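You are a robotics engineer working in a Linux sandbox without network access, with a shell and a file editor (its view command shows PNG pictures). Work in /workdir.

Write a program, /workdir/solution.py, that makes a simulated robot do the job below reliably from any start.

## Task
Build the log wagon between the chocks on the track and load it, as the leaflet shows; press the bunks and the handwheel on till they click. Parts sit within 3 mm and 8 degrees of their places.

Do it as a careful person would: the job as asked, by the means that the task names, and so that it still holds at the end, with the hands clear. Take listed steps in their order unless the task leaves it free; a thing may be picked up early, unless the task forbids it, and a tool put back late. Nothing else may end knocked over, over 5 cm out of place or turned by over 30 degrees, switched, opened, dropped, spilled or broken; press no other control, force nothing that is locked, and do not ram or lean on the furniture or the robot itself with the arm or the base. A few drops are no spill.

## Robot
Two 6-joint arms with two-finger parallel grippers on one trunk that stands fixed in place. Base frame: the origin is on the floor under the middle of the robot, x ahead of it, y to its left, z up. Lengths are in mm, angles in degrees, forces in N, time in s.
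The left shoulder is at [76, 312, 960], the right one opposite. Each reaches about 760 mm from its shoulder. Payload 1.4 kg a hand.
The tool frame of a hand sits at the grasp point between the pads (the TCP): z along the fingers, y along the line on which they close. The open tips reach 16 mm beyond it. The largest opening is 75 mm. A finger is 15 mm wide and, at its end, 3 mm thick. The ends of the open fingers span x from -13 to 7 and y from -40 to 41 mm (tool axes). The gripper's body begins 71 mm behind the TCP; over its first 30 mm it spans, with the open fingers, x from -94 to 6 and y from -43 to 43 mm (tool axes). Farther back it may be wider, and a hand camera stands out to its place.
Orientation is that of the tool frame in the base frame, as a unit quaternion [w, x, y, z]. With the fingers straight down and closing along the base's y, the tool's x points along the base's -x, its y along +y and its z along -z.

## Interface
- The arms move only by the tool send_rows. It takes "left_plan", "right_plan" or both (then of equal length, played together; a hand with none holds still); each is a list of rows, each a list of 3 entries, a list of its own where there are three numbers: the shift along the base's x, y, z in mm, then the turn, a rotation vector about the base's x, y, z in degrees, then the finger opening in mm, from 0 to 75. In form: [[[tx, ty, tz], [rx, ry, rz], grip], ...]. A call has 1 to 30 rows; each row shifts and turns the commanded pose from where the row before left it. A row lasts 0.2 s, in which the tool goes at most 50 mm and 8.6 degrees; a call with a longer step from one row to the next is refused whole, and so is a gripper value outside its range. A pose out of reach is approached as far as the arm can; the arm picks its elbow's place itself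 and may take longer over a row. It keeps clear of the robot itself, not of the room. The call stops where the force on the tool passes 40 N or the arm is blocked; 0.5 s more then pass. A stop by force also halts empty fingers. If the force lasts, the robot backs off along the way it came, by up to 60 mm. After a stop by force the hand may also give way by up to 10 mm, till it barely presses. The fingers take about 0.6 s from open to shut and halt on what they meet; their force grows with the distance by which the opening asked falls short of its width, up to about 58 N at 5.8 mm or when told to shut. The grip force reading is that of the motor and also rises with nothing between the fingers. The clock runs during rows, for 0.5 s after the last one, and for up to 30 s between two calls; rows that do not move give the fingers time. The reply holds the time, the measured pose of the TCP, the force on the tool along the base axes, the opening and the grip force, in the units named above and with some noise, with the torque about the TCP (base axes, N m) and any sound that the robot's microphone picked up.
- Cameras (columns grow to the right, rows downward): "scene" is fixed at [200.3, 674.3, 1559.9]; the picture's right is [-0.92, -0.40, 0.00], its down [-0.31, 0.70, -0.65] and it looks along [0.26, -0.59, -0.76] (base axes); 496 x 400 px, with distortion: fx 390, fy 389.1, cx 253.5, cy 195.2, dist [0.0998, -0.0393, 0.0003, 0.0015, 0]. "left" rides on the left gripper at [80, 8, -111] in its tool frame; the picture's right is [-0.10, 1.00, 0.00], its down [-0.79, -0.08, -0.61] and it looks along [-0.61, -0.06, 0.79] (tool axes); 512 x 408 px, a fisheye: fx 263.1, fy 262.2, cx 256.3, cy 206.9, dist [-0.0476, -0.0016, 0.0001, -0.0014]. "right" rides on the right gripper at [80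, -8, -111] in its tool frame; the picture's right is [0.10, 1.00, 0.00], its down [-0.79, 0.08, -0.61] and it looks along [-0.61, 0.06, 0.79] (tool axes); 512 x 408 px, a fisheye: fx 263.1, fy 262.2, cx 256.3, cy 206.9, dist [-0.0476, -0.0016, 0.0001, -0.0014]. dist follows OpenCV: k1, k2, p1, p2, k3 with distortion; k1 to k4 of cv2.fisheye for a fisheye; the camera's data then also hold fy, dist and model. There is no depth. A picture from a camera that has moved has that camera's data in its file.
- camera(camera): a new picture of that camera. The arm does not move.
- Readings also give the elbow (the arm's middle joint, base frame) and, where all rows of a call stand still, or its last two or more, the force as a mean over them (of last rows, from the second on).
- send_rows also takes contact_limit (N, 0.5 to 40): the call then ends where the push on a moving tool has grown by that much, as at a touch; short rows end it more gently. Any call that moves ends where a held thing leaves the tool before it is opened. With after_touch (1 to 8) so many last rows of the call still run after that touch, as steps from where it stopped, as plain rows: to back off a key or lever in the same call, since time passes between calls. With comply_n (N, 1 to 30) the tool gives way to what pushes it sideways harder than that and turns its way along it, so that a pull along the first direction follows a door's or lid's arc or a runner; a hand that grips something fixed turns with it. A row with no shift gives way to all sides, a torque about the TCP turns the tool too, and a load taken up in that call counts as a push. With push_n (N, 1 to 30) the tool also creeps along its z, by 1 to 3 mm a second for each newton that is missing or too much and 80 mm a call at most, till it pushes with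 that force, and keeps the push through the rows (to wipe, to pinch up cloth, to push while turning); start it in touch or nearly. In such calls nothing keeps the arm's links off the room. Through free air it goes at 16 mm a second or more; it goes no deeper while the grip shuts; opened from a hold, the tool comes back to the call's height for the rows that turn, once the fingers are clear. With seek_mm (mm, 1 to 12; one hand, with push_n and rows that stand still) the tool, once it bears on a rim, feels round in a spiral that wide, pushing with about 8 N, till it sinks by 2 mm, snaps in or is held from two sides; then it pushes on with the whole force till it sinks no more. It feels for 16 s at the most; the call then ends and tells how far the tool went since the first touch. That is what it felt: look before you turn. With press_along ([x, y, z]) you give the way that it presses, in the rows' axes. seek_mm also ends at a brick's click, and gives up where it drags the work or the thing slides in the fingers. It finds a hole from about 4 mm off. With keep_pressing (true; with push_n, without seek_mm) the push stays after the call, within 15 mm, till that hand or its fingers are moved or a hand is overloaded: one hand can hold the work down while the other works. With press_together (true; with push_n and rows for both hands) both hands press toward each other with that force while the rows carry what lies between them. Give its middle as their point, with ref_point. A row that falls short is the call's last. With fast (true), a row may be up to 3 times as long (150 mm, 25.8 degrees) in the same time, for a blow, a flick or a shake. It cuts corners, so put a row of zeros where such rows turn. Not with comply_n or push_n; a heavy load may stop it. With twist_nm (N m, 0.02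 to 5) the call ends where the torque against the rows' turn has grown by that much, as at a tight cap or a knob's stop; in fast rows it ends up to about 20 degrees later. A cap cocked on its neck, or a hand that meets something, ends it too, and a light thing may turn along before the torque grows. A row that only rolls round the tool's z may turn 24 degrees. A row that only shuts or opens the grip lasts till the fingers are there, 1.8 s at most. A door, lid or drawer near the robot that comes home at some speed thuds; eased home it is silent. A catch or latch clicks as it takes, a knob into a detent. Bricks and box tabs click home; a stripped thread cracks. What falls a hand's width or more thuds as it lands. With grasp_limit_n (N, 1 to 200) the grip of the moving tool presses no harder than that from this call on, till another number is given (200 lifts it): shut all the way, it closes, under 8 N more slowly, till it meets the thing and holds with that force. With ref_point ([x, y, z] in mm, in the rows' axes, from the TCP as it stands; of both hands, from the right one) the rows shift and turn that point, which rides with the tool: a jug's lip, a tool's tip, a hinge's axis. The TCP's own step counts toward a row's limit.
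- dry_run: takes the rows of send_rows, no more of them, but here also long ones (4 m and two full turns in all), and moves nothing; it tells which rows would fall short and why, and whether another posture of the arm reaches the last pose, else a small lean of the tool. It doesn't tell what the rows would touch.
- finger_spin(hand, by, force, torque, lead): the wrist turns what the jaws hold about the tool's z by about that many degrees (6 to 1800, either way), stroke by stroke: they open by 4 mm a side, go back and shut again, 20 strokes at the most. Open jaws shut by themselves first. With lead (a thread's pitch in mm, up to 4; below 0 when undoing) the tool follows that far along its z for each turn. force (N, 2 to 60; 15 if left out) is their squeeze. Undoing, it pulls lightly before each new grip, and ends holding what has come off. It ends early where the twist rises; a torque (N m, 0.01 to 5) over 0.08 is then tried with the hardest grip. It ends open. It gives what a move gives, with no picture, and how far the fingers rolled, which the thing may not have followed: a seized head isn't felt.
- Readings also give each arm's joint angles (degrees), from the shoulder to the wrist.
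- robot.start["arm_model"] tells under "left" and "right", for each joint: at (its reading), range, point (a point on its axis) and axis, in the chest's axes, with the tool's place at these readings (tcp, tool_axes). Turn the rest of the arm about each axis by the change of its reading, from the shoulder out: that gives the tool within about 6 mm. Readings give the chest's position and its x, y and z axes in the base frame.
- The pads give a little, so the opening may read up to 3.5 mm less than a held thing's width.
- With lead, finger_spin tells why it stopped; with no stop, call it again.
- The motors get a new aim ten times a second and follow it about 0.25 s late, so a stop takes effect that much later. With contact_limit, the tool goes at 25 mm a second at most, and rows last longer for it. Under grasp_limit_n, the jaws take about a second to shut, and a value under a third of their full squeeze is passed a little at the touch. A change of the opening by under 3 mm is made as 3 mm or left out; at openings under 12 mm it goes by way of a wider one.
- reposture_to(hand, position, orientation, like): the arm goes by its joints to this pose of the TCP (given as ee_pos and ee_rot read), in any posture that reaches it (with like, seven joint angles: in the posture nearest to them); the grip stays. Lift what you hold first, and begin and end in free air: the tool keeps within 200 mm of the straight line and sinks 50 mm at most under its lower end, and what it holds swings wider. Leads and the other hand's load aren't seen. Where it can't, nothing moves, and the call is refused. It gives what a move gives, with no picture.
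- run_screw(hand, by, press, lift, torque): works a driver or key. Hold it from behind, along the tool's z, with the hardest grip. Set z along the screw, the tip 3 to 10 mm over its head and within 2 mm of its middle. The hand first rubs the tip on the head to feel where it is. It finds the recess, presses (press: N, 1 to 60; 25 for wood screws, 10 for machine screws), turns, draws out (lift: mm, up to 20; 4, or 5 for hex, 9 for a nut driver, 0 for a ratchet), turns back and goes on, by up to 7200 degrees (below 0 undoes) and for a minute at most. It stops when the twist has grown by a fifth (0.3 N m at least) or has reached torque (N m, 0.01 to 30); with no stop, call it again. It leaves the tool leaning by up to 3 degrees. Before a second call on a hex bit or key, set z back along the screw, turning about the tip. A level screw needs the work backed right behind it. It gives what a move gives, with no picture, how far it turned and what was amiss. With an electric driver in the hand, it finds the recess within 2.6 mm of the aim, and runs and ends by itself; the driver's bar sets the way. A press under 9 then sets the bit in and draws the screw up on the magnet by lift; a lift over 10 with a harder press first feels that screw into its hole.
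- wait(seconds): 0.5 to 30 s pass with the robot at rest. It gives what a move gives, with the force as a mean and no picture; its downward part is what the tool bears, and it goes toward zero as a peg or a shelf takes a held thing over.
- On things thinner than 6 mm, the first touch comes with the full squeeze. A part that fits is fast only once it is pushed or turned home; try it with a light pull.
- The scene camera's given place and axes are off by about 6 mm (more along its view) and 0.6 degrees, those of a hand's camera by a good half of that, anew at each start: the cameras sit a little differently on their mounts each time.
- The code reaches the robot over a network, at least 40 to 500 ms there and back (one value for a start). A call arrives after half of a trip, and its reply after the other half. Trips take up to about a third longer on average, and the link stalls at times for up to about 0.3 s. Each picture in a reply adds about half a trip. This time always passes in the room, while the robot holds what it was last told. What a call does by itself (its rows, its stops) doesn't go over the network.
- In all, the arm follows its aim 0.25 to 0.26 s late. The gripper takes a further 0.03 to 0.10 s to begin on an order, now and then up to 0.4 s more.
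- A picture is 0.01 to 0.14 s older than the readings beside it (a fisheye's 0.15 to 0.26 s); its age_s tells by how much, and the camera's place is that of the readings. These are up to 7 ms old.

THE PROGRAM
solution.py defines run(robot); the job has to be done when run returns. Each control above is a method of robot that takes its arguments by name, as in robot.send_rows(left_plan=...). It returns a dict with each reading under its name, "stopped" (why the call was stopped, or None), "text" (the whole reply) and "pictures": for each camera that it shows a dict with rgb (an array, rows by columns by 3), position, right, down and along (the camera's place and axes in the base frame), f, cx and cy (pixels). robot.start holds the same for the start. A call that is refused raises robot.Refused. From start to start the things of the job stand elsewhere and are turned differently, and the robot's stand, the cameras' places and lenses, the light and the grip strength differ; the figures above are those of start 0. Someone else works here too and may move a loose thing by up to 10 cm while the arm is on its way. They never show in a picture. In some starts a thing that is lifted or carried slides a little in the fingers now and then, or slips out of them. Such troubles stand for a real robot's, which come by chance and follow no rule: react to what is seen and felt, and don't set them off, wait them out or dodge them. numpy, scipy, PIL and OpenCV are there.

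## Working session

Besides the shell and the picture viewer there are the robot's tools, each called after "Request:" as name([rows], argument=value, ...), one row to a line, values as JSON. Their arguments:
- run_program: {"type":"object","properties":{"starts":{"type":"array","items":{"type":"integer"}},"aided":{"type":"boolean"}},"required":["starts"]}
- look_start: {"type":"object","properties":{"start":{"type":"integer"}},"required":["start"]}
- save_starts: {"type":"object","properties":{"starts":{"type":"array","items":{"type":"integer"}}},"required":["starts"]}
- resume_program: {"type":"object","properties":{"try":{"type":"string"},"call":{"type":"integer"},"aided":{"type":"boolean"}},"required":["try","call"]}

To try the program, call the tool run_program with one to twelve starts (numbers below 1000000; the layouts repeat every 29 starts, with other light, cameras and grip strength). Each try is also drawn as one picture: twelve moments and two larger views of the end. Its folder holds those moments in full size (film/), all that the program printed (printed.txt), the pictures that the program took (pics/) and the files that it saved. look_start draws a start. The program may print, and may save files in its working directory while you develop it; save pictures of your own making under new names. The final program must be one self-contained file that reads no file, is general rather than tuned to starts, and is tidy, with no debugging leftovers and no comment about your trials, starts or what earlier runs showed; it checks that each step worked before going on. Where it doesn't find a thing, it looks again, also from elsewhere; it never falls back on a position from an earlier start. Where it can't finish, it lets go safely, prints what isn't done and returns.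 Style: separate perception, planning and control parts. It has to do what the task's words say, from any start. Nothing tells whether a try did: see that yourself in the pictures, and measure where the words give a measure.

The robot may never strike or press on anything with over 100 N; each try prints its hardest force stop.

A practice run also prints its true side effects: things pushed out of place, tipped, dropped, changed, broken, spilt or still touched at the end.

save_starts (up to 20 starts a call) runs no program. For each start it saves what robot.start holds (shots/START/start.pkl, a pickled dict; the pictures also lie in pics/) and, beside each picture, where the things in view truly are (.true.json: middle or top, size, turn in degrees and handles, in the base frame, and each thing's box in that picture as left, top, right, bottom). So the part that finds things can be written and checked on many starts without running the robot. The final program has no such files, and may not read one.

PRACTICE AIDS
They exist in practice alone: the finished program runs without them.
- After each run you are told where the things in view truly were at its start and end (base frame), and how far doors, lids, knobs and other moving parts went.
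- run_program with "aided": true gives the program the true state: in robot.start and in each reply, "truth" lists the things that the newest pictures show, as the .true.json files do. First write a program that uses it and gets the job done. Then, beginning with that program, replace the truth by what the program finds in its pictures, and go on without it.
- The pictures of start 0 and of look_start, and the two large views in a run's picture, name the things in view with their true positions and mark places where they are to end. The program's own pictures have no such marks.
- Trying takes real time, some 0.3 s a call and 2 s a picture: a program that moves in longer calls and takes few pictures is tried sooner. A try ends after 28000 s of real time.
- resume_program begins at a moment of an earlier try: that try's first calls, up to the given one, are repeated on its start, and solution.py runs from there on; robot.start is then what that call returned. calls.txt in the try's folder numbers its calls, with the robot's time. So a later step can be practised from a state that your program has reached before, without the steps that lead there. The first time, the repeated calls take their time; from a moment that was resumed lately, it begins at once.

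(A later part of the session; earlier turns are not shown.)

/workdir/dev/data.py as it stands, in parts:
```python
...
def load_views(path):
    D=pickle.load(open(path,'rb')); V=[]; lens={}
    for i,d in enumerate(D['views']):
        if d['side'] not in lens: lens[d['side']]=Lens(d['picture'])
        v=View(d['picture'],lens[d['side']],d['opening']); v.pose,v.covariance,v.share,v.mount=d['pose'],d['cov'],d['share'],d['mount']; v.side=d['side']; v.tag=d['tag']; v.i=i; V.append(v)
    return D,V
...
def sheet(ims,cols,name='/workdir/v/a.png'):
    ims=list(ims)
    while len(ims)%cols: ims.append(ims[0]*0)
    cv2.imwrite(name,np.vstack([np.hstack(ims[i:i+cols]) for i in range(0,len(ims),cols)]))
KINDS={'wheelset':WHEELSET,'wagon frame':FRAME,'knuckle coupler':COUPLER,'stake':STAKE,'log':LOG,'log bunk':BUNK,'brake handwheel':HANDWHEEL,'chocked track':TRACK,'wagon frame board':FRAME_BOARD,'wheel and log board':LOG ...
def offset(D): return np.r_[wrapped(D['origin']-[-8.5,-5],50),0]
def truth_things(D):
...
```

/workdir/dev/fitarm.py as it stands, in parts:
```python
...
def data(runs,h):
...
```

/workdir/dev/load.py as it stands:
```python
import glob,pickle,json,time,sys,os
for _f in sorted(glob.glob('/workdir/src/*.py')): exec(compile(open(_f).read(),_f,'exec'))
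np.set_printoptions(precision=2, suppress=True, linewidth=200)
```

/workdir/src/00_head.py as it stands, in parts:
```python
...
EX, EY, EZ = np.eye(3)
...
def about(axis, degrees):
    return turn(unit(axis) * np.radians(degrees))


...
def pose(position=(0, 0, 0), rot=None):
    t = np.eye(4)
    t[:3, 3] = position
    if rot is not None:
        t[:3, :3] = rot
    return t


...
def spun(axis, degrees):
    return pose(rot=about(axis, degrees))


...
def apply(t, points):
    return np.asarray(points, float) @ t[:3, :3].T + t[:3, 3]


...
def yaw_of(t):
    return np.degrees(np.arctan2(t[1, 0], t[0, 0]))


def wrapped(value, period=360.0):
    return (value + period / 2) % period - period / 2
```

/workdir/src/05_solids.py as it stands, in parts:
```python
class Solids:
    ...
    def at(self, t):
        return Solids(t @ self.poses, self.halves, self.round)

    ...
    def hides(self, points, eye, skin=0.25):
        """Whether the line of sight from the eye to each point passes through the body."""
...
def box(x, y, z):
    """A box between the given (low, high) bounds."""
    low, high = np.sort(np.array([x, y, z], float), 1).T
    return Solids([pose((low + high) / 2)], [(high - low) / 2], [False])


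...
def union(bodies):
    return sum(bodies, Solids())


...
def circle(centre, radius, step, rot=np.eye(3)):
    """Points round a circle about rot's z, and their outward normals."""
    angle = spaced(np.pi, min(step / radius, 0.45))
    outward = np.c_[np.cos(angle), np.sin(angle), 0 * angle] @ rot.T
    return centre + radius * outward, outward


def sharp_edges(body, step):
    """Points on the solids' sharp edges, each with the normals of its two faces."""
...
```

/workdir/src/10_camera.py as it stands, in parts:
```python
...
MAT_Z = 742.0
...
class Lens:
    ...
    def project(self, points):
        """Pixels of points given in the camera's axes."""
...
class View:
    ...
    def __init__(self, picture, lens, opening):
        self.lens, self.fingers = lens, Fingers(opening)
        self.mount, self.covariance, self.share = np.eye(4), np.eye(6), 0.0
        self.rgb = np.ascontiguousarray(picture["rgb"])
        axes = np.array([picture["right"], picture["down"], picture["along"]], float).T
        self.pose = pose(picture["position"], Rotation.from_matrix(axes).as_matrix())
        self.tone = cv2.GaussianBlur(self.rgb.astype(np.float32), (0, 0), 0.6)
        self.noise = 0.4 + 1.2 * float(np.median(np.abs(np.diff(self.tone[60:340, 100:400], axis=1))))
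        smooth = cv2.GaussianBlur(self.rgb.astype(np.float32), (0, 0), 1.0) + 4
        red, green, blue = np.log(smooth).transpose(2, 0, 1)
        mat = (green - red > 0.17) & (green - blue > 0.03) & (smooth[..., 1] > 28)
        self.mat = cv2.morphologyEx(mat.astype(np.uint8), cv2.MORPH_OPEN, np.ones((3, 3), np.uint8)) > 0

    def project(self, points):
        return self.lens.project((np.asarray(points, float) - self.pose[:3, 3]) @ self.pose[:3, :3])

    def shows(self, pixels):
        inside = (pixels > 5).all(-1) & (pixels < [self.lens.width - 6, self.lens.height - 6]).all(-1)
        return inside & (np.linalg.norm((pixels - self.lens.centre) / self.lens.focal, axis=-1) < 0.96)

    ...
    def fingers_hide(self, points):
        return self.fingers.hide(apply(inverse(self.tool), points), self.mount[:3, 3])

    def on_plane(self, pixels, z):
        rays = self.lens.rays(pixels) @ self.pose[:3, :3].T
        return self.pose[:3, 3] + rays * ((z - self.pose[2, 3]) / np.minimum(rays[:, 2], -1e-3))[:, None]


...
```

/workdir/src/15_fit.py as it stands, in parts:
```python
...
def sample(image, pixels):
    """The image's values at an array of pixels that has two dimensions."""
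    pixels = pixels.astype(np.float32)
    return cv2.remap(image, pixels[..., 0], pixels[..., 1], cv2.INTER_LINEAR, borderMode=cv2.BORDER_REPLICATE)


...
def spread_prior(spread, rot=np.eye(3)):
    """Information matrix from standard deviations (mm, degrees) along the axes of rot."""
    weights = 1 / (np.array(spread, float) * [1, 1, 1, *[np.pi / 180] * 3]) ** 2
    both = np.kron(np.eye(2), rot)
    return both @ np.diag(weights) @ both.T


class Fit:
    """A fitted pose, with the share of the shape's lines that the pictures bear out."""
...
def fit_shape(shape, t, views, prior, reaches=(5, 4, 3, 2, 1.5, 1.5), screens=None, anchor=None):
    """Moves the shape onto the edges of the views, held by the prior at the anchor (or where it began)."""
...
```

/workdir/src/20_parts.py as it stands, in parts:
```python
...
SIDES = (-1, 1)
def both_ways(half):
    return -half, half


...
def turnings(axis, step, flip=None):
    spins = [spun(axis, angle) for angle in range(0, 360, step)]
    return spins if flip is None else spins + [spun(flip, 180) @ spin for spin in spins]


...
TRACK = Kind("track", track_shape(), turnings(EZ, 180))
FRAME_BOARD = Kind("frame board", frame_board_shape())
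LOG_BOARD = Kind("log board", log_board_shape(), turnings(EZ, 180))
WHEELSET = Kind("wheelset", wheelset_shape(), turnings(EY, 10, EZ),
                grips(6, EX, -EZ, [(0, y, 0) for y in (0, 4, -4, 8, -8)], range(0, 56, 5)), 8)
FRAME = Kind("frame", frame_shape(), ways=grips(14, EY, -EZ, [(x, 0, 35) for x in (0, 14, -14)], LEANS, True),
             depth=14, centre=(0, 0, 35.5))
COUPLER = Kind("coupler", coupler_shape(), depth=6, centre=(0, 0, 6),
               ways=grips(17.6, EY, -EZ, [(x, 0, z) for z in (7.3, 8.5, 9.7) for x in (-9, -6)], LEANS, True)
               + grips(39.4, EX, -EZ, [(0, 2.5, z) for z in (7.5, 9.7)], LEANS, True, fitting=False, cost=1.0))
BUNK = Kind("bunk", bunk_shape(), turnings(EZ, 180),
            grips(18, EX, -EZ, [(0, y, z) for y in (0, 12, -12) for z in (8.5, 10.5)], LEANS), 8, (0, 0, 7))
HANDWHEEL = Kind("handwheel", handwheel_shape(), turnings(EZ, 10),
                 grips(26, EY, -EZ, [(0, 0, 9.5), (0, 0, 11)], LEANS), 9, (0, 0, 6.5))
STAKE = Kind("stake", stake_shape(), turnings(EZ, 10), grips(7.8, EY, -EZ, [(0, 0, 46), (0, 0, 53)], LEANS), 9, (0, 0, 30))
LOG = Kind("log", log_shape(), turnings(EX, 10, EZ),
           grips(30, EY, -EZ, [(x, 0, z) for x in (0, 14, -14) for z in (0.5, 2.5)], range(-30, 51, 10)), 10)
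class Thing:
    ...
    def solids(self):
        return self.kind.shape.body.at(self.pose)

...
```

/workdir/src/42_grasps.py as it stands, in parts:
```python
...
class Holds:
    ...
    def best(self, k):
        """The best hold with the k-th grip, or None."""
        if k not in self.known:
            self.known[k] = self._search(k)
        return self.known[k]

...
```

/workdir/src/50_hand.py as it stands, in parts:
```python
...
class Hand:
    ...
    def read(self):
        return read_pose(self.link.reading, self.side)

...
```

View /workdir/v/a.png

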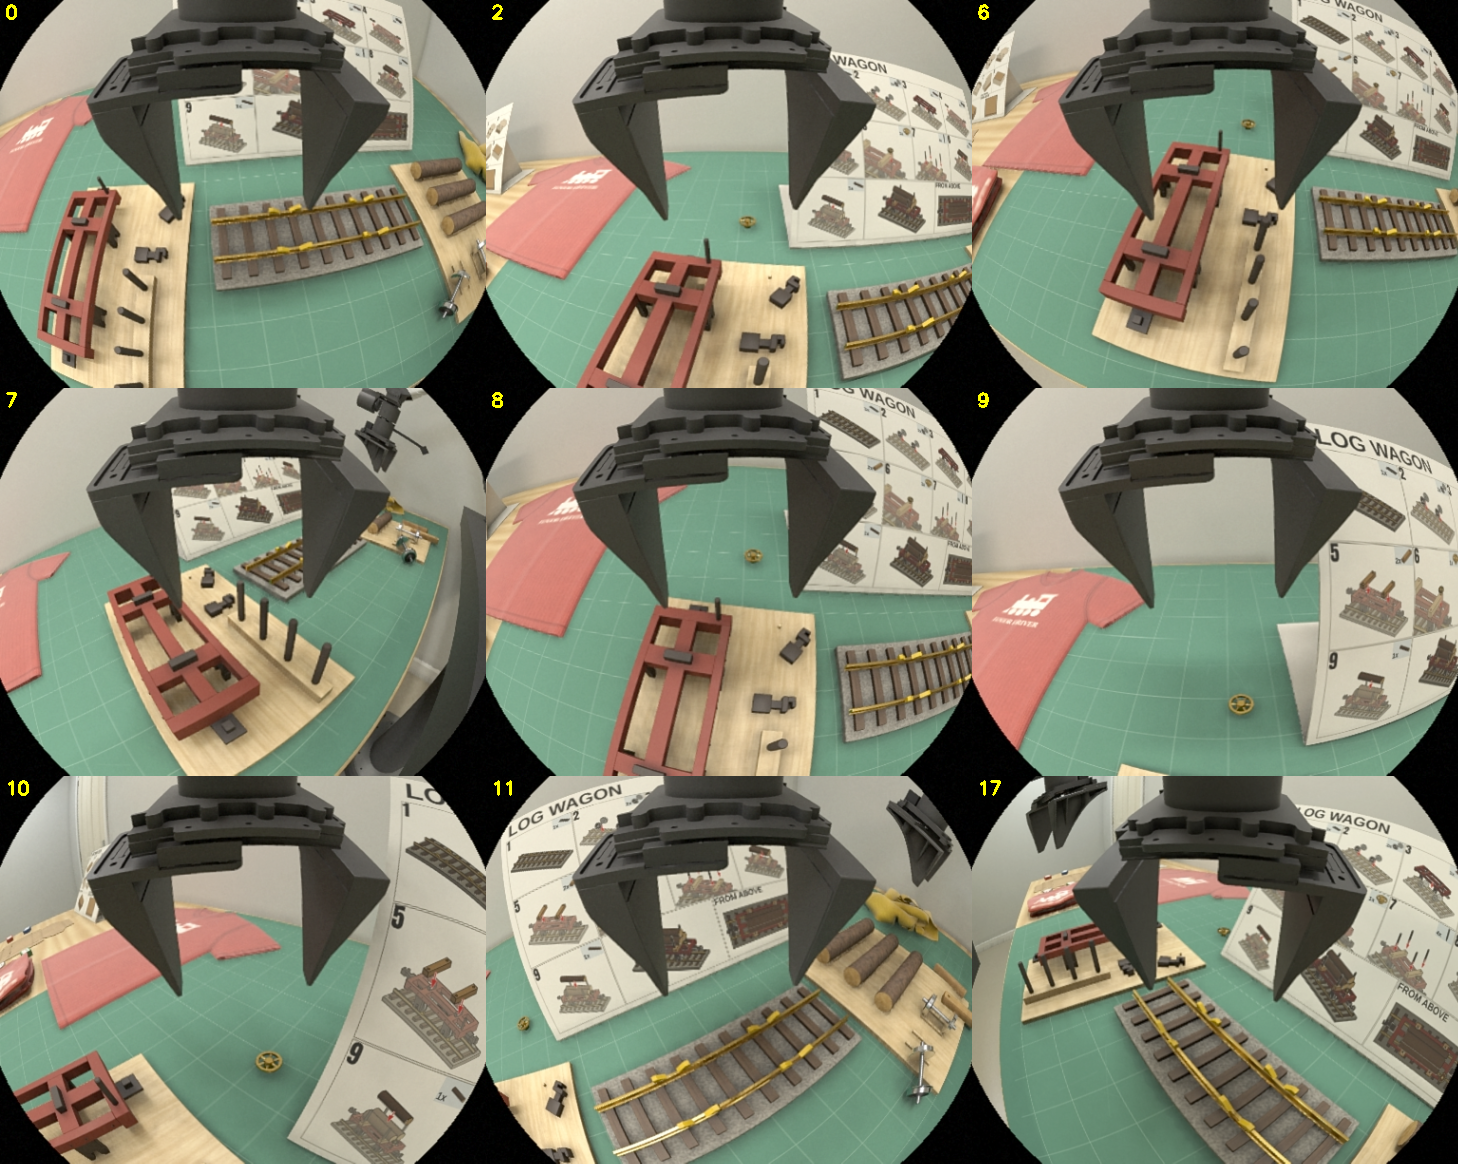

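View /workdir/v/b.png

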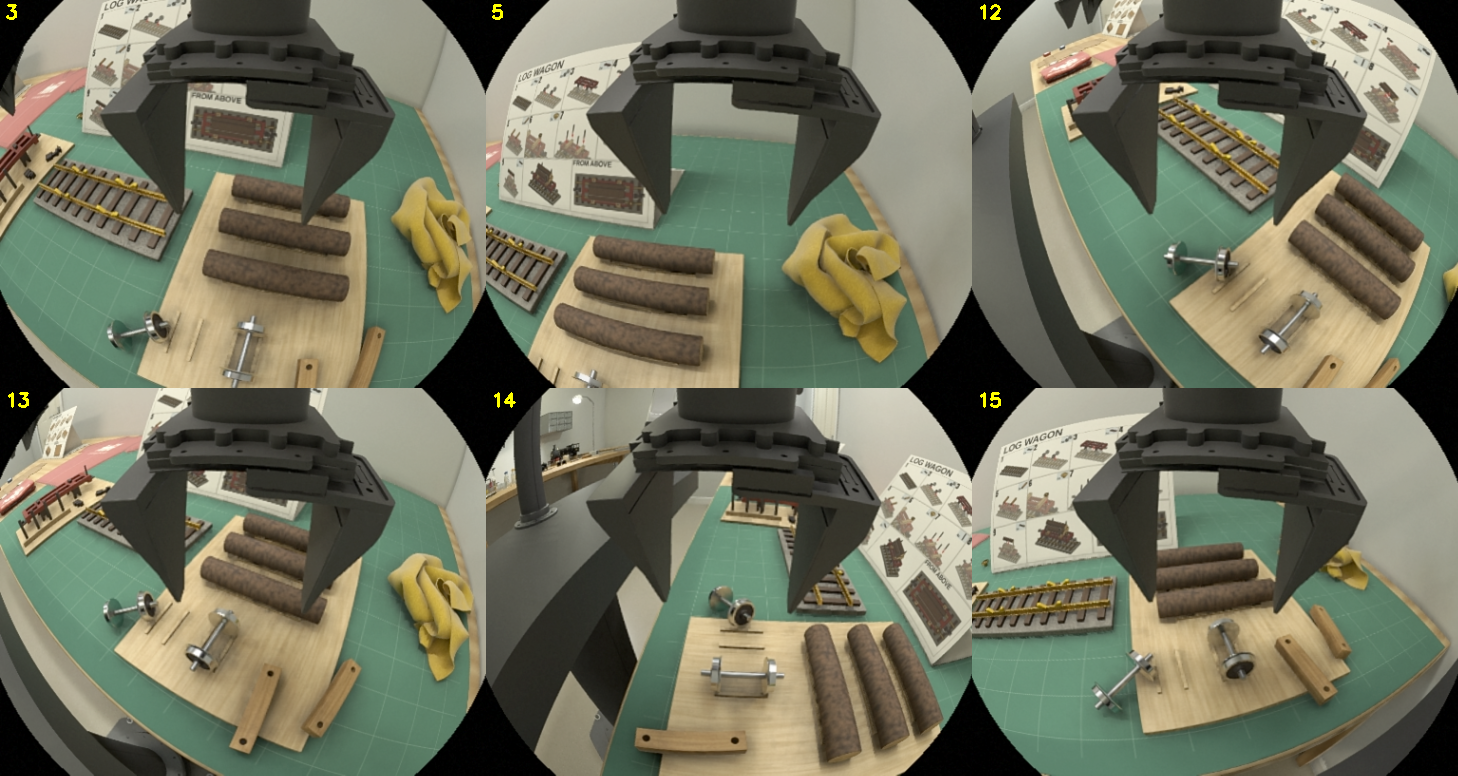

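```bash
cd /workdir; cat > dev/gt.py <<'E'
exec(open('/workdir/dev/data.py').read())
def good_views(V,c,n=6):
    out=[]
    for v in V:
        px=v.project(c[None])
        if v.shows(px)[0] and not v.fingers_hide(c[None])[0] and v.share>0: out.append((np.linalg.norm(v.pose[:3,3]-c),v.i))
    return [V[i] for _,i in sorted(out)[:n]]
def refine(path):
    D,V=load_views(path); T=truth_things(D); res=[]
    for k,t,raw in T:
        c=np.array(raw['centre'])+offset(D); h=k.shape.hull; c0=(h.min(0)+h.max(0))/2
        vs=good_views(V,c); best=None
        dirs=[0] if raw.get('tilt',0)<2 else range(0,360,20 if raw['tilt']>20 else 45)
        for a in dirs:
            R=about(about(EZ,a)@EX,raw.get('tilt',0)); x=R@EX
            R=R@about(EZ,0)
            # choose spin about own z so that yaw matches
            sp=min(np.arange(0,360,1.),key=lambda s:abs(wrapped(yaw_of(pose(rot=R@about(EZ,s)))-raw['yaw'])))
            R=R@about(EZ,sp); t0=pose(c-R@c0,R)
            f=fit_shape(k.shape,t0,vs,spread_prior([1.5,1.5,1.5,5,5,5]),(3,2,2,1.5,1.5)) if vs else Fit(t0)
            if best is None or f.support>best.support: best=f
        res.append((k.name,best.pose,best.support,raw))
        print('  %-12s sup %.2f n %d tilt %d'%(k.name,best.support,len(vs),raw.get('tilt',0)),(apply(best.pose,c0)-c).round(1),file=LOG_F)
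    pickle.dump(res,open(os.path.dirname(path)+'/gt.pkl','wb'))
if __name__=='__main__':
    LOG_F=open('/tmp/gt.txt','w')
    for p in sys.argv[1:]: print(p,file=LOG_F); refine(p+'/views.pkl')
E
time python dev/gt.py runs/010_start*; grep -v "stake\|  log  " /tmp/gt.txt | head -70
```

```text
runs/010_start0
  wheelset     sup 0.49 n 6 tilt 11 [ 0.1 -0.6 -1. ]
  wheelset     sup 0.48 n 6 tilt 0 [ 0.2  0.  -0.1]
  frame        sup 0.75 n 6 tilt 0 [ 0.1 -0.8  0.2]
  coupler      sup 0.66 n 6 tilt 0 [ 0.2  0.2 -0.7]
  coupler      sup 0.68 n 6 tilt 0 [ 0.4 -0.2 -0.5]
  bunk         sup 0.73 n 6 tilt 0 [-0.2  0.1  0. ]
  bunk         sup 0.78 n 6 tilt 0 [-0.5 -0.5 -0.2]
  handwheel    sup 0.65 n 6 tilt 0 [ 0.3 -0.7  0.3]
  frame board  sup 0.66 n 6 tilt 0 [ 0.  -0.5 -0.7]
  track        sup 0.52 n 6 tilt 0 [ 0.  -0.1  0.4]
  log board    sup 0.66 n 6 tilt 0 [ 0.4  0.4 -2.6]
runs/010_start1
  wheelset     sup 0.54 n 6 tilt 7 [-0.2  0.2 -1. ]
  wheelset     sup 0.52 n 6 tilt 0 [ 0.3 -0.1 -0.2]
  frame        sup 0.76 n 6 tilt 0 [-0.   0.   0.3]
  coupler      sup 0.64 n 6 tilt 0 [ 0.1 -0.1 -0.9]
  coupler      sup 0.72 n 6 tilt 0 [-0.3 -0.4 -0.5]
  bunk         sup 0.61 n 6 tilt 28 [-0.3  0.6  0.4]
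  bunk         sup 0.82 n 6 tilt 0 [ 0.  -0.2  0.2]
  handwheel    sup 0.53 n 6 tilt 0 [ 0.7  0.2 -0.3]
  frame board  sup 0.64 n 6 tilt 0 [-0.1  0.5 -0.1]
  track        sup 0.57 n 6 tilt 0 [ 0.3 -0.1  0.3]
  log board    sup 0.64 n 6 tilt 0 [ 0.5  0.2 -3. ]
runs/010_start10
  wheelset     sup 0.51 n 6 tilt 25 [ 0.1 -0.2 -0.4]
  wheelset     sup 0.46 n 6 tilt 0 [-0.3  0.3 -0.1]
  frame        sup 0.79 n 6 tilt 0 [-0.3 -0.5  0.1]
  coupler      sup 0.70 n 6 tilt 0 [-0.3 -0.  -0.7]
  coupler      sup 0.73 n 6 tilt 0 [-0.3 -0.3 -0.4]
  bunk         sup 0.86 n 6 tilt 90 [ 0.5 -0.3  0.3]
  bunk         sup 0.81 n 6 tilt 0 [-0.   0.5 -0.1]
  handwheel    sup 0.62 n 6 tilt 0 [-0.1 -0.3  0.2]
  track        sup 0.55 n 6 tilt 0 [ 0.3 -0.  -0. ]
  frame board  sup 0.66 n 6 tilt 0 [ 0.2 -0.1 -0.5]
  log board    sup 0.67 n 6 tilt 0 [-0.3 -0.2 -2.5]
runs/010_start11
  wheelset     sup 0.49 n 6 tilt 11 [-0.3 -0.1 -0.5]
  wheelset     sup 0.49 n 6 tilt 11 [ 0.2 -0.5 -0.3]
  frame        sup 0.73 n 6 tilt 0 [0.3 0.1 0.1]
  coupler      sup 0.66 n 6 tilt 0 [ 0.4 -0.4 -0.5]
  coupler      sup 0.63 n 6 tilt 0 [ 0.5 -0.3 -0.7]
  bunk         sup 0.84 n 6 tilt 0 [-0.3 -0.5  0. ]
  bunk         sup 0.75 n 6 tilt 0 [-0.1  0.1  0.8]
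  handwheel    sup 0.53 n 6 tilt 0 [ 0.9 -0.  -0.4]
  frame board  sup 0.62 n 6 tilt 0 [-0.1 -0.4 -0.4]
  track        sup 0.52 n 6 tilt 0 [ 0.2 -0.1  0.2]
  log board    sup 0.65 n 6 tilt 0 [ 0.2 -0.1 -2.6]
runs/010_start2
  wheelset     sup 0.48 n 6 tilt 11 [-0.4 -0.3 -0.7]
  wheelset     sup 0.50 n 6 tilt 0 [ 0.5  0.2 -0.3]
  frame        sup 0.69 n 6 tilt 0 [0.2 0.1 0.2]
  coupler      sup 0.62 n 6 tilt 0 [ 0.1 -0.4 -0.6]
  coupler      sup 0.60 n 6 tilt 0 [ 0.4 -0.1 -0.9]
  bunk         sup 0.67 n 6 tilt 0 [-0.7  0.1  1.1]
  bunk         sup 0.57 n 5 tilt 0 [-0.6 -0.2  0.6]
  handwheel    sup 0.59 n 6 tilt 0 [-0.2 -0.6  0.4]
  track        sup 0.60 n 6 tilt 0 [ 0.4 -0.2  0.4]
  frame board  sup 0.64 n 6 tilt 0 [-0.1  0.2 -0.2]
  log board    sup 0.64 n 6 tilt 0 [ 0.2  0.  -2.6]
runs/010_start3
  wheelset     sup 0.53 n 6 tilt 11 [-0.2 -0.2 -0.7]
  wheelset     sup 0.47 n 6 tilt 0 [ 0.4 -0.  -0.2]
  frame        sup 0.77 n 6 tilt 0 [-0.4  0.1  0.1]
  coupler      sup 0.71 n 6 tilt 0 [ 0.2 -0.7 -0.3]
  coupler      sup 0.65 n 6 tilt 0 [-0.4 -0.8 -0.5]
  bunk         sup 0.75 n 6 tilt 0 [-0.1  0.1  0.2]
  bunk         sup 0.80 n 6 tilt 8 [0.4 0.2 0.1]
  handwheel    sup 0.57 n 6 tilt 0 [-0.1 -0.  -0.2]
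  frame board  sup 0.69 n 6 tilt 0 [ 0.1  0.3 -0.6]
real	0m18.834s
user	0m18.891s
sys	0m0.123s
```

```bash
cd /workdir; cat > dev/cols.py <<'E'
exec(open('/workdir/dev/data.py').read())
NK={k.name:k for k in KINDS.values()}
S=collections.defaultdict(list)
for n in range(12):
    D,V=load_views(f'runs/010_start{n}/views.pkl'); G=pickle.load(open(f'runs/010_start{n}/gt.pkl','rb'))
    for v in V:
        L=np.log(v.tone+3); m=np.median(L[v.mat],0)
        u,w=np.meshgrid(np.arange(0,512,2),np.arange(0,408,2)); px=np.c_[u.ravel(),w.ravel()]
        px=px[v.shows(px)]; r=v.lens.pixel_rays[px[:,1],px[:,0]]@v.pose[:3,:3].T; px=px[r[:,2]<-0.4]
        P=v.on_plane(px,742.2); ok=~v.fingers_hide(P); px,P=px[ok],P[ok]; eye=v.pose[:3,3]
        lab=np.zeros(len(px),int)-1; cnt=np.zeros(len(px),int); small=np.zeros(len(px),int)
        for i,(name,t,sup,raw) in sorted(enumerate(G),key=lambda a:'board' not in a[1][0]):
            b=NK[name].shape.body.at(t)
            near=np.linalg.norm(P-t[:3,3],axis=1)<300; j=np.nonzero(near)[0]
            inner=b.hides(P[j],eye,skin=1.0); outer=b.hides(P[j],eye,skin=-1.0)
            lab[j[outer]]=-2; lab[j[inner]]=i
            if 'board' not in name: cnt[j[outer]]+=1
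        f=L[px[:,1],px[:,0]]-m
        for i,(name,t,sup,raw) in enumerate(G):
            if np.linalg.norm(t[:3,3]-eye)<360:
                s=(lab==i)&(cnt<=1); S[name].append(np.c_[f[s],np.full(s.sum(),n)])
        s=(lab==-1)&v.mat[px[:,1],px[:,0]]; S['mat'].append(np.c_[f[s],np.full(s.sum(),n)][::10])
        if v.i in(0,3): print(n,v.i,np.exp(m).round(),end=' | ')
S={k:np.concatenate(a) for k,a in S.items()}; pickle.dump(S,open('/tmp/cols.pkl','wb'))
ims=[]
for k,a in S.items():
    rg,bg,l=a[:,0]-a[:,1],a[:,2]-a[:,1],a[:,1]
    print('\n',k,len(a),'rg',np.percentile(rg,[5,25,50,75,95]),'bg',np.percentile(bg,[5,25,50,75,95]),'l',np.percentile(l,[5,25,50,75,95]),end='')
    row=[]
    for y,rng in((bg,(-1.1,0.5)),(l,(-2,1.2))):
        H=np.histogram2d(y,rg,(160,160),(rng,(-0.3,1.7)))[0][::-1]; im=cv2.applyColorMap((255*(H/H.max())**0.4).astype(np.uint8),cv2.COLORMAP_INFERNO); im=cv2.resize(im,(240,240))
        for g in np.arange(0,1.6,0.5): x=int((g+.3)/2*240); im[:,x]=im[:,x]//2+50
        for g in np.arange(-2,1.2,0.5):
            yy=int((rng[1]-g)/(rng[1]-rng[0])*240)
            if 0<=yy<240: im[yy]=im[yy]//2+(50 if g else 100)
        cv2.putText(im,k,(5,15),0,0.5,(0,255,255),1); row.append(im)
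    ims.append(np.hstack(row))
sheet(ims,3)
E
time python dev/cols.py
```

```text
0 0 [ 79. 116.  93.] | 0 3 [ 81. 107.  80.] | 1 0 [ 70. 108.  87.] | 1 3 [59. 87. 71.] | 2 0 [ 96. 125.  90.] | 2 3 [ 82. 116.  89.] | 3 0 [ 87. 131. 109.] | 3 3 [ 77. 114.  93.] | 4 0 [ 97. 141. 113.] | 4 3 [ 76. 112.  90.] | 5 0 [ 95. 138. 109.] | 5 3 [ 66. 117. 106.] | 6 0 [ 96. 131.  95.] | 6 3 [ 81. 116.  87.] | 7 0 [70. 98. 75.] | 7 3 [ 68. 105.  85.] | 8 0 [ 85. 124.  97.] | 8 3 [66. 98. 78.] | 9 0 [ 85. 119.  88.] | 9 3 [ 73. 104.  78.] | 10 0 [ 89. 129. 101.] | 10 3 [ 76. 109.  90.] | 11 0 [ 79. 113.  87.] | 11 3 [67. 99. 78.] | 
 stake 11079 rg [0.45 0.51 0.54 0.57 0.62] bg [-0.36 -0.22 -0.13 -0.05  0.07] l [-1.55 -1.35 -1.19 -0.92 -0.39]
 mat 217859 rg [-0.03 -0.02 -0.    0.01  0.05] bg [-0.03 -0.01 -0.    0.01  0.02] l [-0.27 -0.08  0.    0.08  0.19]
 wheelset 46608 rg [0.04 0.37 0.41 0.51 0.55] bg [-0.21 -0.12  0.01  0.12  0.19] l [-1.43 -0.46 -0.19  0.02  0.37]
 frame 133091 rg [0.49 0.95 1.01 1.05 1.22] bg [-0.33 -0.08  0.02  0.04  0.08] l [-1.88 -1.18 -0.73 -0.59 -0.46]
 coupler 9275 rg [0.37 0.46 0.48 0.51 0.62] bg [-0.32 -0.04  0.06  0.1   0.13] l [-1.72 -1.11 -0.81 -0.64 -0.46]
 frame board 287530 rg [0.49 0.51 0.52 0.53 0.56] bg [-0.18 -0.14 -0.11 -0.09 -0.07] l [-0.45  0.01  0.18  0.31  0.45]
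 log 153779 rg [0.54 0.57 0.59 0.61 0.66] bg [-0.28 -0.11 -0.06 -0.03  0.  ] l [-1.37 -0.88 -0.6  -0.42 -0.25]
 bunk 45956 rg [0.56 0.6  0.62 0.64 0.69] bg [-0.48 -0.32 -0.26 -0.23 -0.18] l [-0.83 -0.2  -0.    0.12  0.28]
 log board 425401 rg [0.48 0.5  0.52 0.53 0.56] bg [-0.2  -0.15 -0.12 -0.1  -0.07] l [-0.43  0.07  0.26  0.4   0.54]
 track 227182 rg [0.39 0.42 0.47 0.56 0.67] bg [-1.   -0.13  0.04  0.1   0.12] l [-1.01 -0.62 -0.39 -0.15  0.09]
 handwheel 2950 rg [0.31 0.45 0.53 0.59 0.66] bg [-1.05 -0.57 -0.44 -0.32 -0.19] l [-0.85 -0.49 -0.3  -0.16  0.05]
real	1m0.229s
user	1m52.218s
sys	0m1.168s
```

View /workdir/v/a.png

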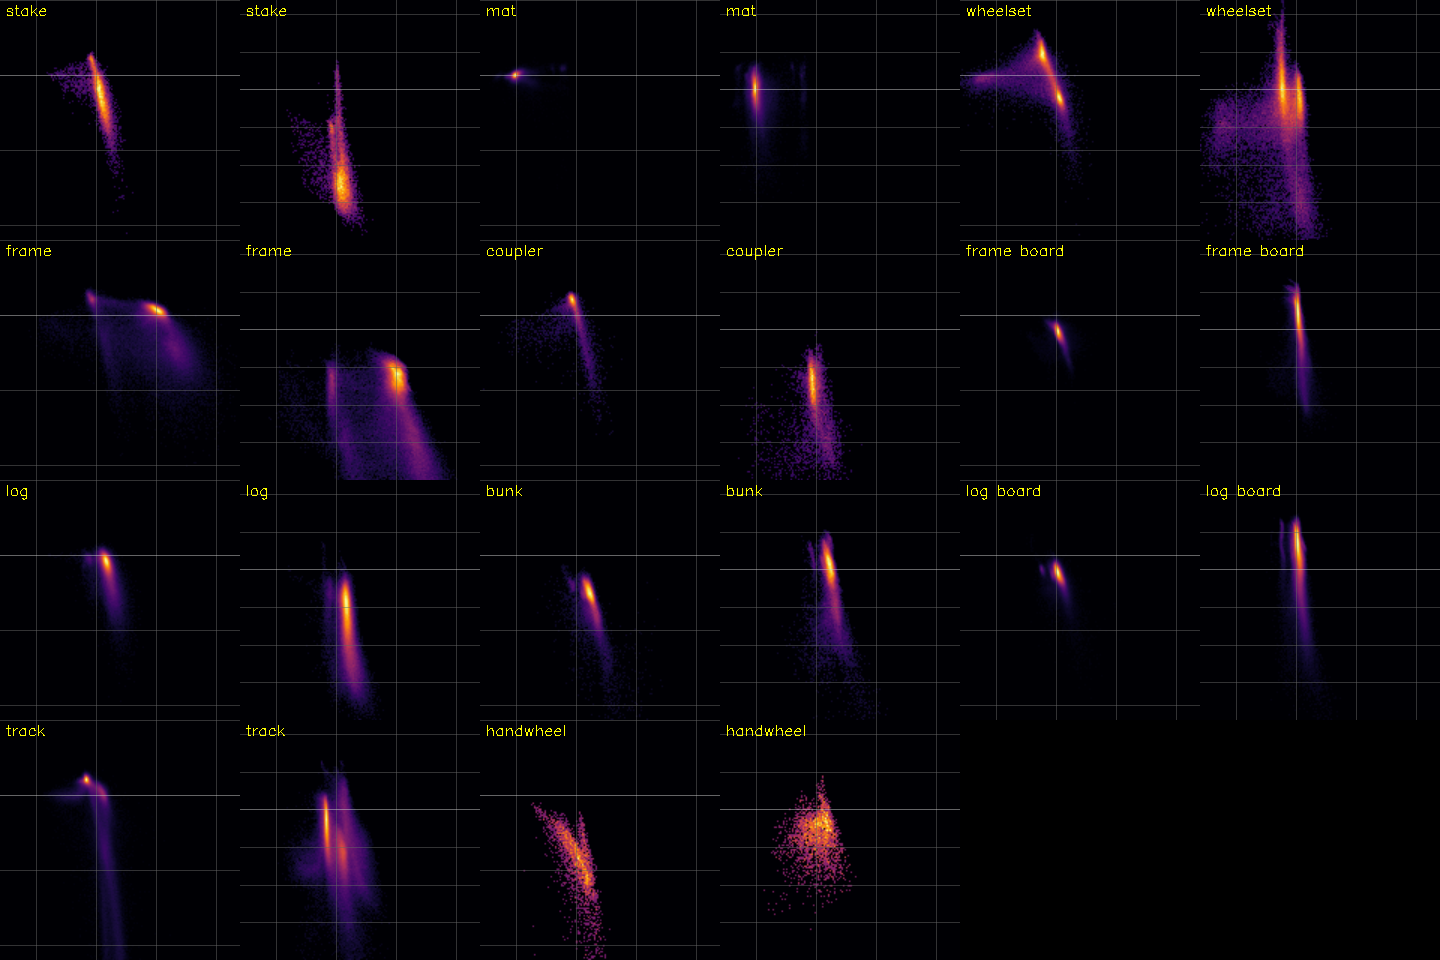

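```bash
cd /workdir; cat > src/22_find.py <<'E'
# ======================================================================================================
# Perception: finding things
# ======================================================================================================

# Colours beside the mat's, as (log red/green, log blue/green, log green): in the light, in shade, and their spread.
PAINTS = {"mat": ((0.0, 0.0, 0.2), (0.04, -0.03, -0.8), 0.06), "board": ((0.5, -0.09, 0.5), (0.55, -0.2, -0.6), 0.028),
          "oak": ((0.6, -0.22, 0.25), (0.68, -0.45, -0.8), 0.028), "bark": ((0.57, -0.01, -0.3), (0.65, -0.25, -1.4), 0.028),
          "red": ((0.98, 0.05, -0.5), (1.22, -0.33, -1.8), 0.09), "black": ((0.46, 0.11, -0.6), (0.55, -0.2, -1.6), 0.035),
          "brass": ((0.42, -0.33, -0.3), (0.64, -1.0, -0.2), 0.06), "steel": ((0.39, 0.16, 0.7), (0.42, 0.08, -0.45), 0.035)}


def paint_shares(view):
    """For each paint a picture of how likely each pixel is to show it (0 to 255)."""
    logs = np.log(view.tone + 3)
    logs -= np.median(logs[view.mat], 0) if view.mat.sum() > 500 else np.log([82, 116, 92], dtype=np.float32)
    colour = np.stack([logs[..., 0] - logs[..., 1], 0.6 * (logs[..., 2] - logs[..., 1]), 0.2 * logs[..., 1]])
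    grain = (0.5 * view.noise / (view.tone[..., 1] + 3)) ** 2
    odds = {}
    for name, (lit, shaded, spread) in PAINTS.items():
        lit, shaded = np.float32([lit, shaded]) * np.float32([1, 0.6, 0.2])
        off, way = colour - lit[:, None, None], shaded - lit
        off -= np.clip(np.tensordot(way / (way @ way), off, 1), 0, 1) * way[:, None, None]
        odds[name] = (1 + (off ** 2).sum(0) / (spread ** 2 + grain) / 6) ** -5
    total = sum(odds.values()) + 0.03
    return {name: (255 * value / total).astype(np.uint8) for name, value in odds.items()}


def open_sight(view):
    """A picture that is 255 where the camera sees past its own hand."""
    rays = view.lens.pixel_rays[2::4, 2::4]
    points = apply(view.pose, 400 * rays.reshape(-1, 3))
    free = view.shows(view.project(points)) & ~view.fingers_hide(points)
    free = cv2.erode(255 * free.reshape(rays.shape[:2]).astype(np.uint8), np.ones((2, 2), np.uint8))
    return cv2.resize(free, (view.lens.width, view.lens.height))


def evidence(views, points, paint):
    """How far the views agree that each point has the paint (0 to 1), and how many of them see it."""
    padded = np.resize(points, (len(points) // 500 + 1, 500, 3)).astype(np.float32)
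    total, seen = 0.0, 0.0
    for view in views:
        if view.paints is None:
            view.paints, view.sight = paint_shares(view), open_sight(view)
        local = (padded - view.pose[:3, 3].astype(np.float32)) @ view.pose[:3, :3].astype(np.float32)
        pixels = view.lens.project(local)
        weight = sample(view.sight, pixels) / (255 + (local ** 2).sum(2) ** 2 / 1e8)
        total, seen = total + weight * sample(view.paints[paint], pixels) / 255, seen + weight
    return (total / (seen + 0.3)).ravel()[:len(points)], seen.ravel()[:len(points)]


def scattered(body, grain, low, high, count):
    """Points, spread evenly, whose distance from the body lies between low and high."""
    hull = sharp_edges(body, 10.0)[:, 0]
    axes = [np.arange(a - high, b + high, grain * 0.7) for a, b in zip(hull.min(0), hull.max(0))]
    points = np.stack(np.meshgrid(*axes), -1).reshape(-1, 3)
    distance = body.distance(points)
    points = points[(distance > low) & (distance < high)]
    chosen, room = [], np.linalg.norm(points - points.mean(0), axis=1) + 1e3
    for _ in range(count):
        chosen.append(points[room.argmax()])
        room = np.minimum(room, np.linalg.norm(points - chosen[-1], axis=1))
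    return np.array(chosen)


def painted(body, paint, grain, count, halo=0.6):
    """Marks that tell a body of one paint: points within it that have the paint, and points round it that don't."""
    return [(scattered(body, grain, -99, -0.25 * grain, count), paint, 1.0),
            (scattered(body, grain, 1.5 * grain, 2.2 * grain, count), paint, -halo)]


def edging(half_x, half_y, z, count=40):
    """Marks that tell a slab on the mat by its rim."""
    def rim(grown, height):
        x, y = half_x + grown, half_y + grown
        corners = np.array([(x, y, height), (-x, y, height), (-x, -y, height), (x, -y, height)])
        return np.concatenate([np.linspace(corners[k - 1], corners[k], count // 4, endpoint=False) for k in range(4)])

    return [(rim(9, 0), "mat", 0.6), (rim(-6, z), "mat", -0.6)]


def stances(tilts, step, sweep=360):
    """Turns of a thing that stands at each (axis, angle) of tilt and faces each way."""
    return [about(EZ, yaw) @ about(axis, angle) for axis, angle in tilts for yaw in range(0, sweep, step)]


def rolls(kind, axis, angles):
    return [pose(kind.centre) @ spun(axis, angle) @ pose(-kind.centre) for angle in angles]


Look = collections.namedtuple("Look", "grain marks stances likenesses play least")
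LEVEL = [(EX, 0)]
RAILS = np.array([(x, 24 * side, 25) for x in np.linspace(-130, 130, 14) for side in SIDES])
RIM = circle(np.array([0, 0, 10.5]), 11.7, 6.0)[0]
LOOKS = {
    TRACK: Look(5, edging(140, 55, 10) + [(RAILS, "brass", 1.0)], stances(LEVEL, 3, 180), [np.eye(4)], 0.3, 0.35),
    LOG_BOARD: Look(6, edging(110, 145, 8) + [(edging(98, 133, 8)[1][0], "board", 0.5)], stances(LEVEL, 3, 180),
                    [np.eye(4)], 0.3, 0.35),
    FRAME_BOARD: Look(6, edging(90, 145, 8) + [(edging(86, 141, 8)[1][0], "board", 0.5)], stances(LEVEL, 3, 180),
                      turnings(EZ, 180), 0.3, 0.35),
    FRAME: Look(4, painted(union(box(both_ways(100), y, (31, 42)) for y in ((-38, -30), (-7, 7), (30, 38))), "red", 4, 45)
                + [(np.array([(98 * s, y, 38) for s in SIDES for y in (-20, 20)]), "red", 0.3)],
                stances(LEVEL, 4, 180), turnings(EZ, 180), 8, 0.45),
    LOG: Look(4, painted(LOG.shape.body, "bark", 4, 30), stances(LEVEL, 6, 180) + stances([(EY, 12)], 8), [np.eye(4)], 8, 0.4),
    STAKE: Look(2.5, painted(STAKE.shape.body, "black", 2.5, 16),
                [np.eye(3)] + stances([(EY, 12)], 60) + stances([(EY, a) for a in (65, 78, 90, 102)], 9),
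                [np.eye(4), *rolls(STAKE, EX, [180])], 10, 0.45),
    COUPLER: Look(2.5, painted(COUPLER.shape.body, "black", 2.5, 20), stances(LEVEL, 12, 180) + stances([(EY, 20)], 15),
                  [flip @ roll for flip in turnings(EZ, 180) for roll in rolls(COUPLER, EX, (0, 90, 180, 270))], 15, 0.45),
    HANDWHEEL: Look(2.5, [(np.r_[RIM, [(0, 0, 11), (0, 0, 8)]], "brass", 1.0), (RIM * [1.7, 1.7, 1], "brass", -1.0)],
                    [np.eye(3)] + stances([(EY, 35)], 45), [np.eye(4), pose((0, 0, 20.5), about(EX, 180))], 15, 0.35),
    BUNK: Look(3, painted(BUNK.shape.body, "oak", 3, 26), stances(LEVEL, 8, 180) + stances([(EX, 10), (EX, 22)], 8),
               rolls(BUNK, EY, (0, 25, -25, 65, -65, 90, -90, 180)), 12, 0.45),
    WHEELSET: Look(2.5, [(np.array([(0, y, 0) for y in (-35, -30, -15, -8, 0, 8, 15, 30, 35)]), "steel", 1.0),
                         (np.concatenate([circle((0, 24.5 * s, 0), 15, 8, about(EX, 90))[0] for s in SIDES]), "steel", 1.0),
                         (circle((0, 0, 0), 11, 8, about(EX, 90))[0], "steel", -0.8)],
                   stances(LEVEL, 10, 180) + stances([(EX, a) for a in (12, 25)], 10)
                   + stances([(EX, a) for a in (45, 68, 85)], 18), [np.eye(4)], 12, 0.33),
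}


def likely_poses(kind, views, low, high, taken, count):
    """Poses at which the paints tell of such a thing, the likeliest first.

    Its origin is sought between low and high in x and y, its lowest point between them in z."""
    look = LOOKS[kind]
    marks = np.concatenate([points for points, _, _ in look.marks])
    margin = np.linalg.norm(marks, axis=1).max() + look.grain
    lifts = np.array([-(kind.shape.hull @ rot[2]).min() for rot in look.stances])
    heights = np.array([marks @ rot[2] + lift for rot, lift in zip(look.stances, lifts)])
    corner = np.r_[low[:2] - margin, low[2] + min(heights.min(), lifts.min()) - 2 * look.grain]
    top = np.r_[high[:2] + margin, high[2] + max(heights.max(), lifts.max()) + 2 * look.grain]
    x, y, z = (np.arange(a, b + look.grain, look.grain) for a, b in zip(corner, top))
    grid = np.stack(np.meshgrid(z, y, x, indexing="ij")[::-1], -1).reshape(-1, 3)
    volumes = {paint: evidence(views, grid, paint)[0] for paint in {paint for _, paint, _ in look.marks}}
    for volume in volumes.values() if len(taken) else ():
        lit = np.nonzero(volume > 0.15)[0]
        for part in np.array_split(lit, len(lit) // 4000 + 1):
            volume[part[taken.distance(grid[part]) < 1.5]] = 0
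    layer, strides = len(x) * len(y), np.array([1, len(x), len(x) * len(y)])
    best, which, level = np.full(layer, -9.0, np.float32), np.zeros(layer, int), np.zeros(layer, int)
    for k, (rot, lift) in enumerate(zip(look.stances, lifts)):
        first, last = np.round((np.array([low[2], high[2]]) + lift - z[0]) / look.grain).astype(int)
        score = np.zeros((last + 1 - first) * layer, np.float32)
        for points, paint, weight in look.marks:
            starts = first * layer + np.round(points @ rot.T / look.grain).astype(int) @ strides
            total = np.zeros_like(score)
            for start in starts:
                total += volumes[paint][start:start + len(score)]
            score += np.float32(weight / len(points)) * total
        score = score.reshape(-1, layer)
        better = score.max(0) > best
        best[better], which[better], level[better] = score.max(0)[better], k, first + score[:, better].argmax(0)
    best[~((grid[:layer, :2] >= low[:2]) & (grid[:layer, :2] <= high[:2])).all(1)] = -9
    found = []
    while len(found) < count and best.max() > max(0.08, 0.4 * found[0][0] if found else 0):
        cell = best.argmax()
        found.append((best[cell], pose(grid[cell + level[cell] * layer], look.stances[which[cell]])))
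        best[np.linalg.norm(grid[:layer, :2] - grid[cell, :2], axis=1) < max(3 * look.grain, 0.3 * margin)] = -9
    return [t for _, t in found]


def paint_score(kind, t, views):
    return sum(weight * evidence(views, apply(t, points), paint)[0].mean() for points, paint, weight in LOOKS[kind].marks)


def best_views(views, point, count=5):
    """The nearest views that show a point."""
    point = np.array([point])
    showing = [view for view in views if view.shows(view.project(point))[0] and not view.fingers_hide(point)[0]]
    return sorted(showing, key=lambda view: np.linalg.norm(view.pose[:3, 3] - point))[:count]


def refine(kind, t, views, screens):
    """The best fit of the kind's shape near a likely pose, or near one that looks alike."""
    look = LOOKS[kind]
    prior = spread_prior([2 * look.grain] * 2 + [min(look.play, 2 * look.grain), look.play, look.play, 12])
    if look.play < 1:
        t = pose((*t[:2, 3], MAT_Z), t[:3, :3])
    fits = [fit_shape(kind.shape, t @ alike, views[:3], prior, (6, 4, 3), screens) for alike in look.likenesses]
    fits = sorted(fits, key=lambda fit: -fit.support)[:3]
    fits = [fit_shape(kind.shape, fit.pose, views, prior, (4, 3, 2, 1.5, 1.5), screens) for fit in fits]
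    return max(fits, key=lambda fit: fit.support)


def find(kind, views, low, high, count, others):
    """Up to so many things of a kind between two corners, apart from the other things' solids."""
    low, high, rated = np.array(low, float), np.array(high, float), []
    for t in likely_poses(kind, views, low, high, others, 2 * count + 2):
        near = best_views(views, apply(t, kind.centre))
        if len(near) >= 2:
            fit = refine(kind, t, near, others.near(t[:3, 3], 220))
            fit.paint = paint_score(kind, fit.pose, near)
            rated.append((fit.support + 0.5 * fit.paint, fit))
    found = []
    for _, fit in sorted(rated, key=lambda entry: -entry[0]):
        inside = apply(fit.pose, LOOKS[kind].marks[0][0])
        if len(found) < count and fit.support > LOOKS[kind].least and (others.distance(inside) < 0).mean() < 0.2:
            found.append(fit)
            others = others + kind.shape.body.at(fit.pose)
    find.rated = rated
    return found
E
python - <<'E'
import re
s=open('/workdir/src/10_camera.py').read()
s=s.replace("        self.mount, self.covariance, self.share = np.eye(4), np.eye(6), 0.0\n","        self.mount, self.covariance, self.share = np.eye(4), np.eye(6), 0.0\n        self.paints = self.sight = None\n")
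open('/workdir/src/10_camera.py','w').write(s)
E
cat > /tmp/s.py <<'E'
exec(open('/workdir/dev/data.py').read())
cols=dict(mat=(60,140,60),board=(150,200,230),oak=(0,120,255),bark=(40,60,120),red=(0,0,255),black=(255,0,0),brass=(0,255,255),steel=(255,255,255))
ims=[]
for n,i in((4,6),(4,13),(5,13),(7,8),(10,14),(2,11)):
    D,V=load_views(f'runs/010_start{n}/views.pkl'); v=V[i]; t=time.time(); P=paint_shares(v); s=open_sight(v); print(time.time()-t)
    im=sum(P[k][...,None]/255.*np.array(c) for k,c in cols.items())*(0.3+0.7*s[...,None]/255)
    ims.append(cv2.rotate(im.astype(np.uint8),cv2.ROTATE_180))
sheet(ims,3)
E
time python /tmp/s.py
```

```text
0.026062726974487305
0.014604568481445312
0.017342567443847656
0.016405105590820312
0.017235994338989258
0.01902318000793457
real	0m1.673s
user	0m2.349s
sys	0m0.145s
```

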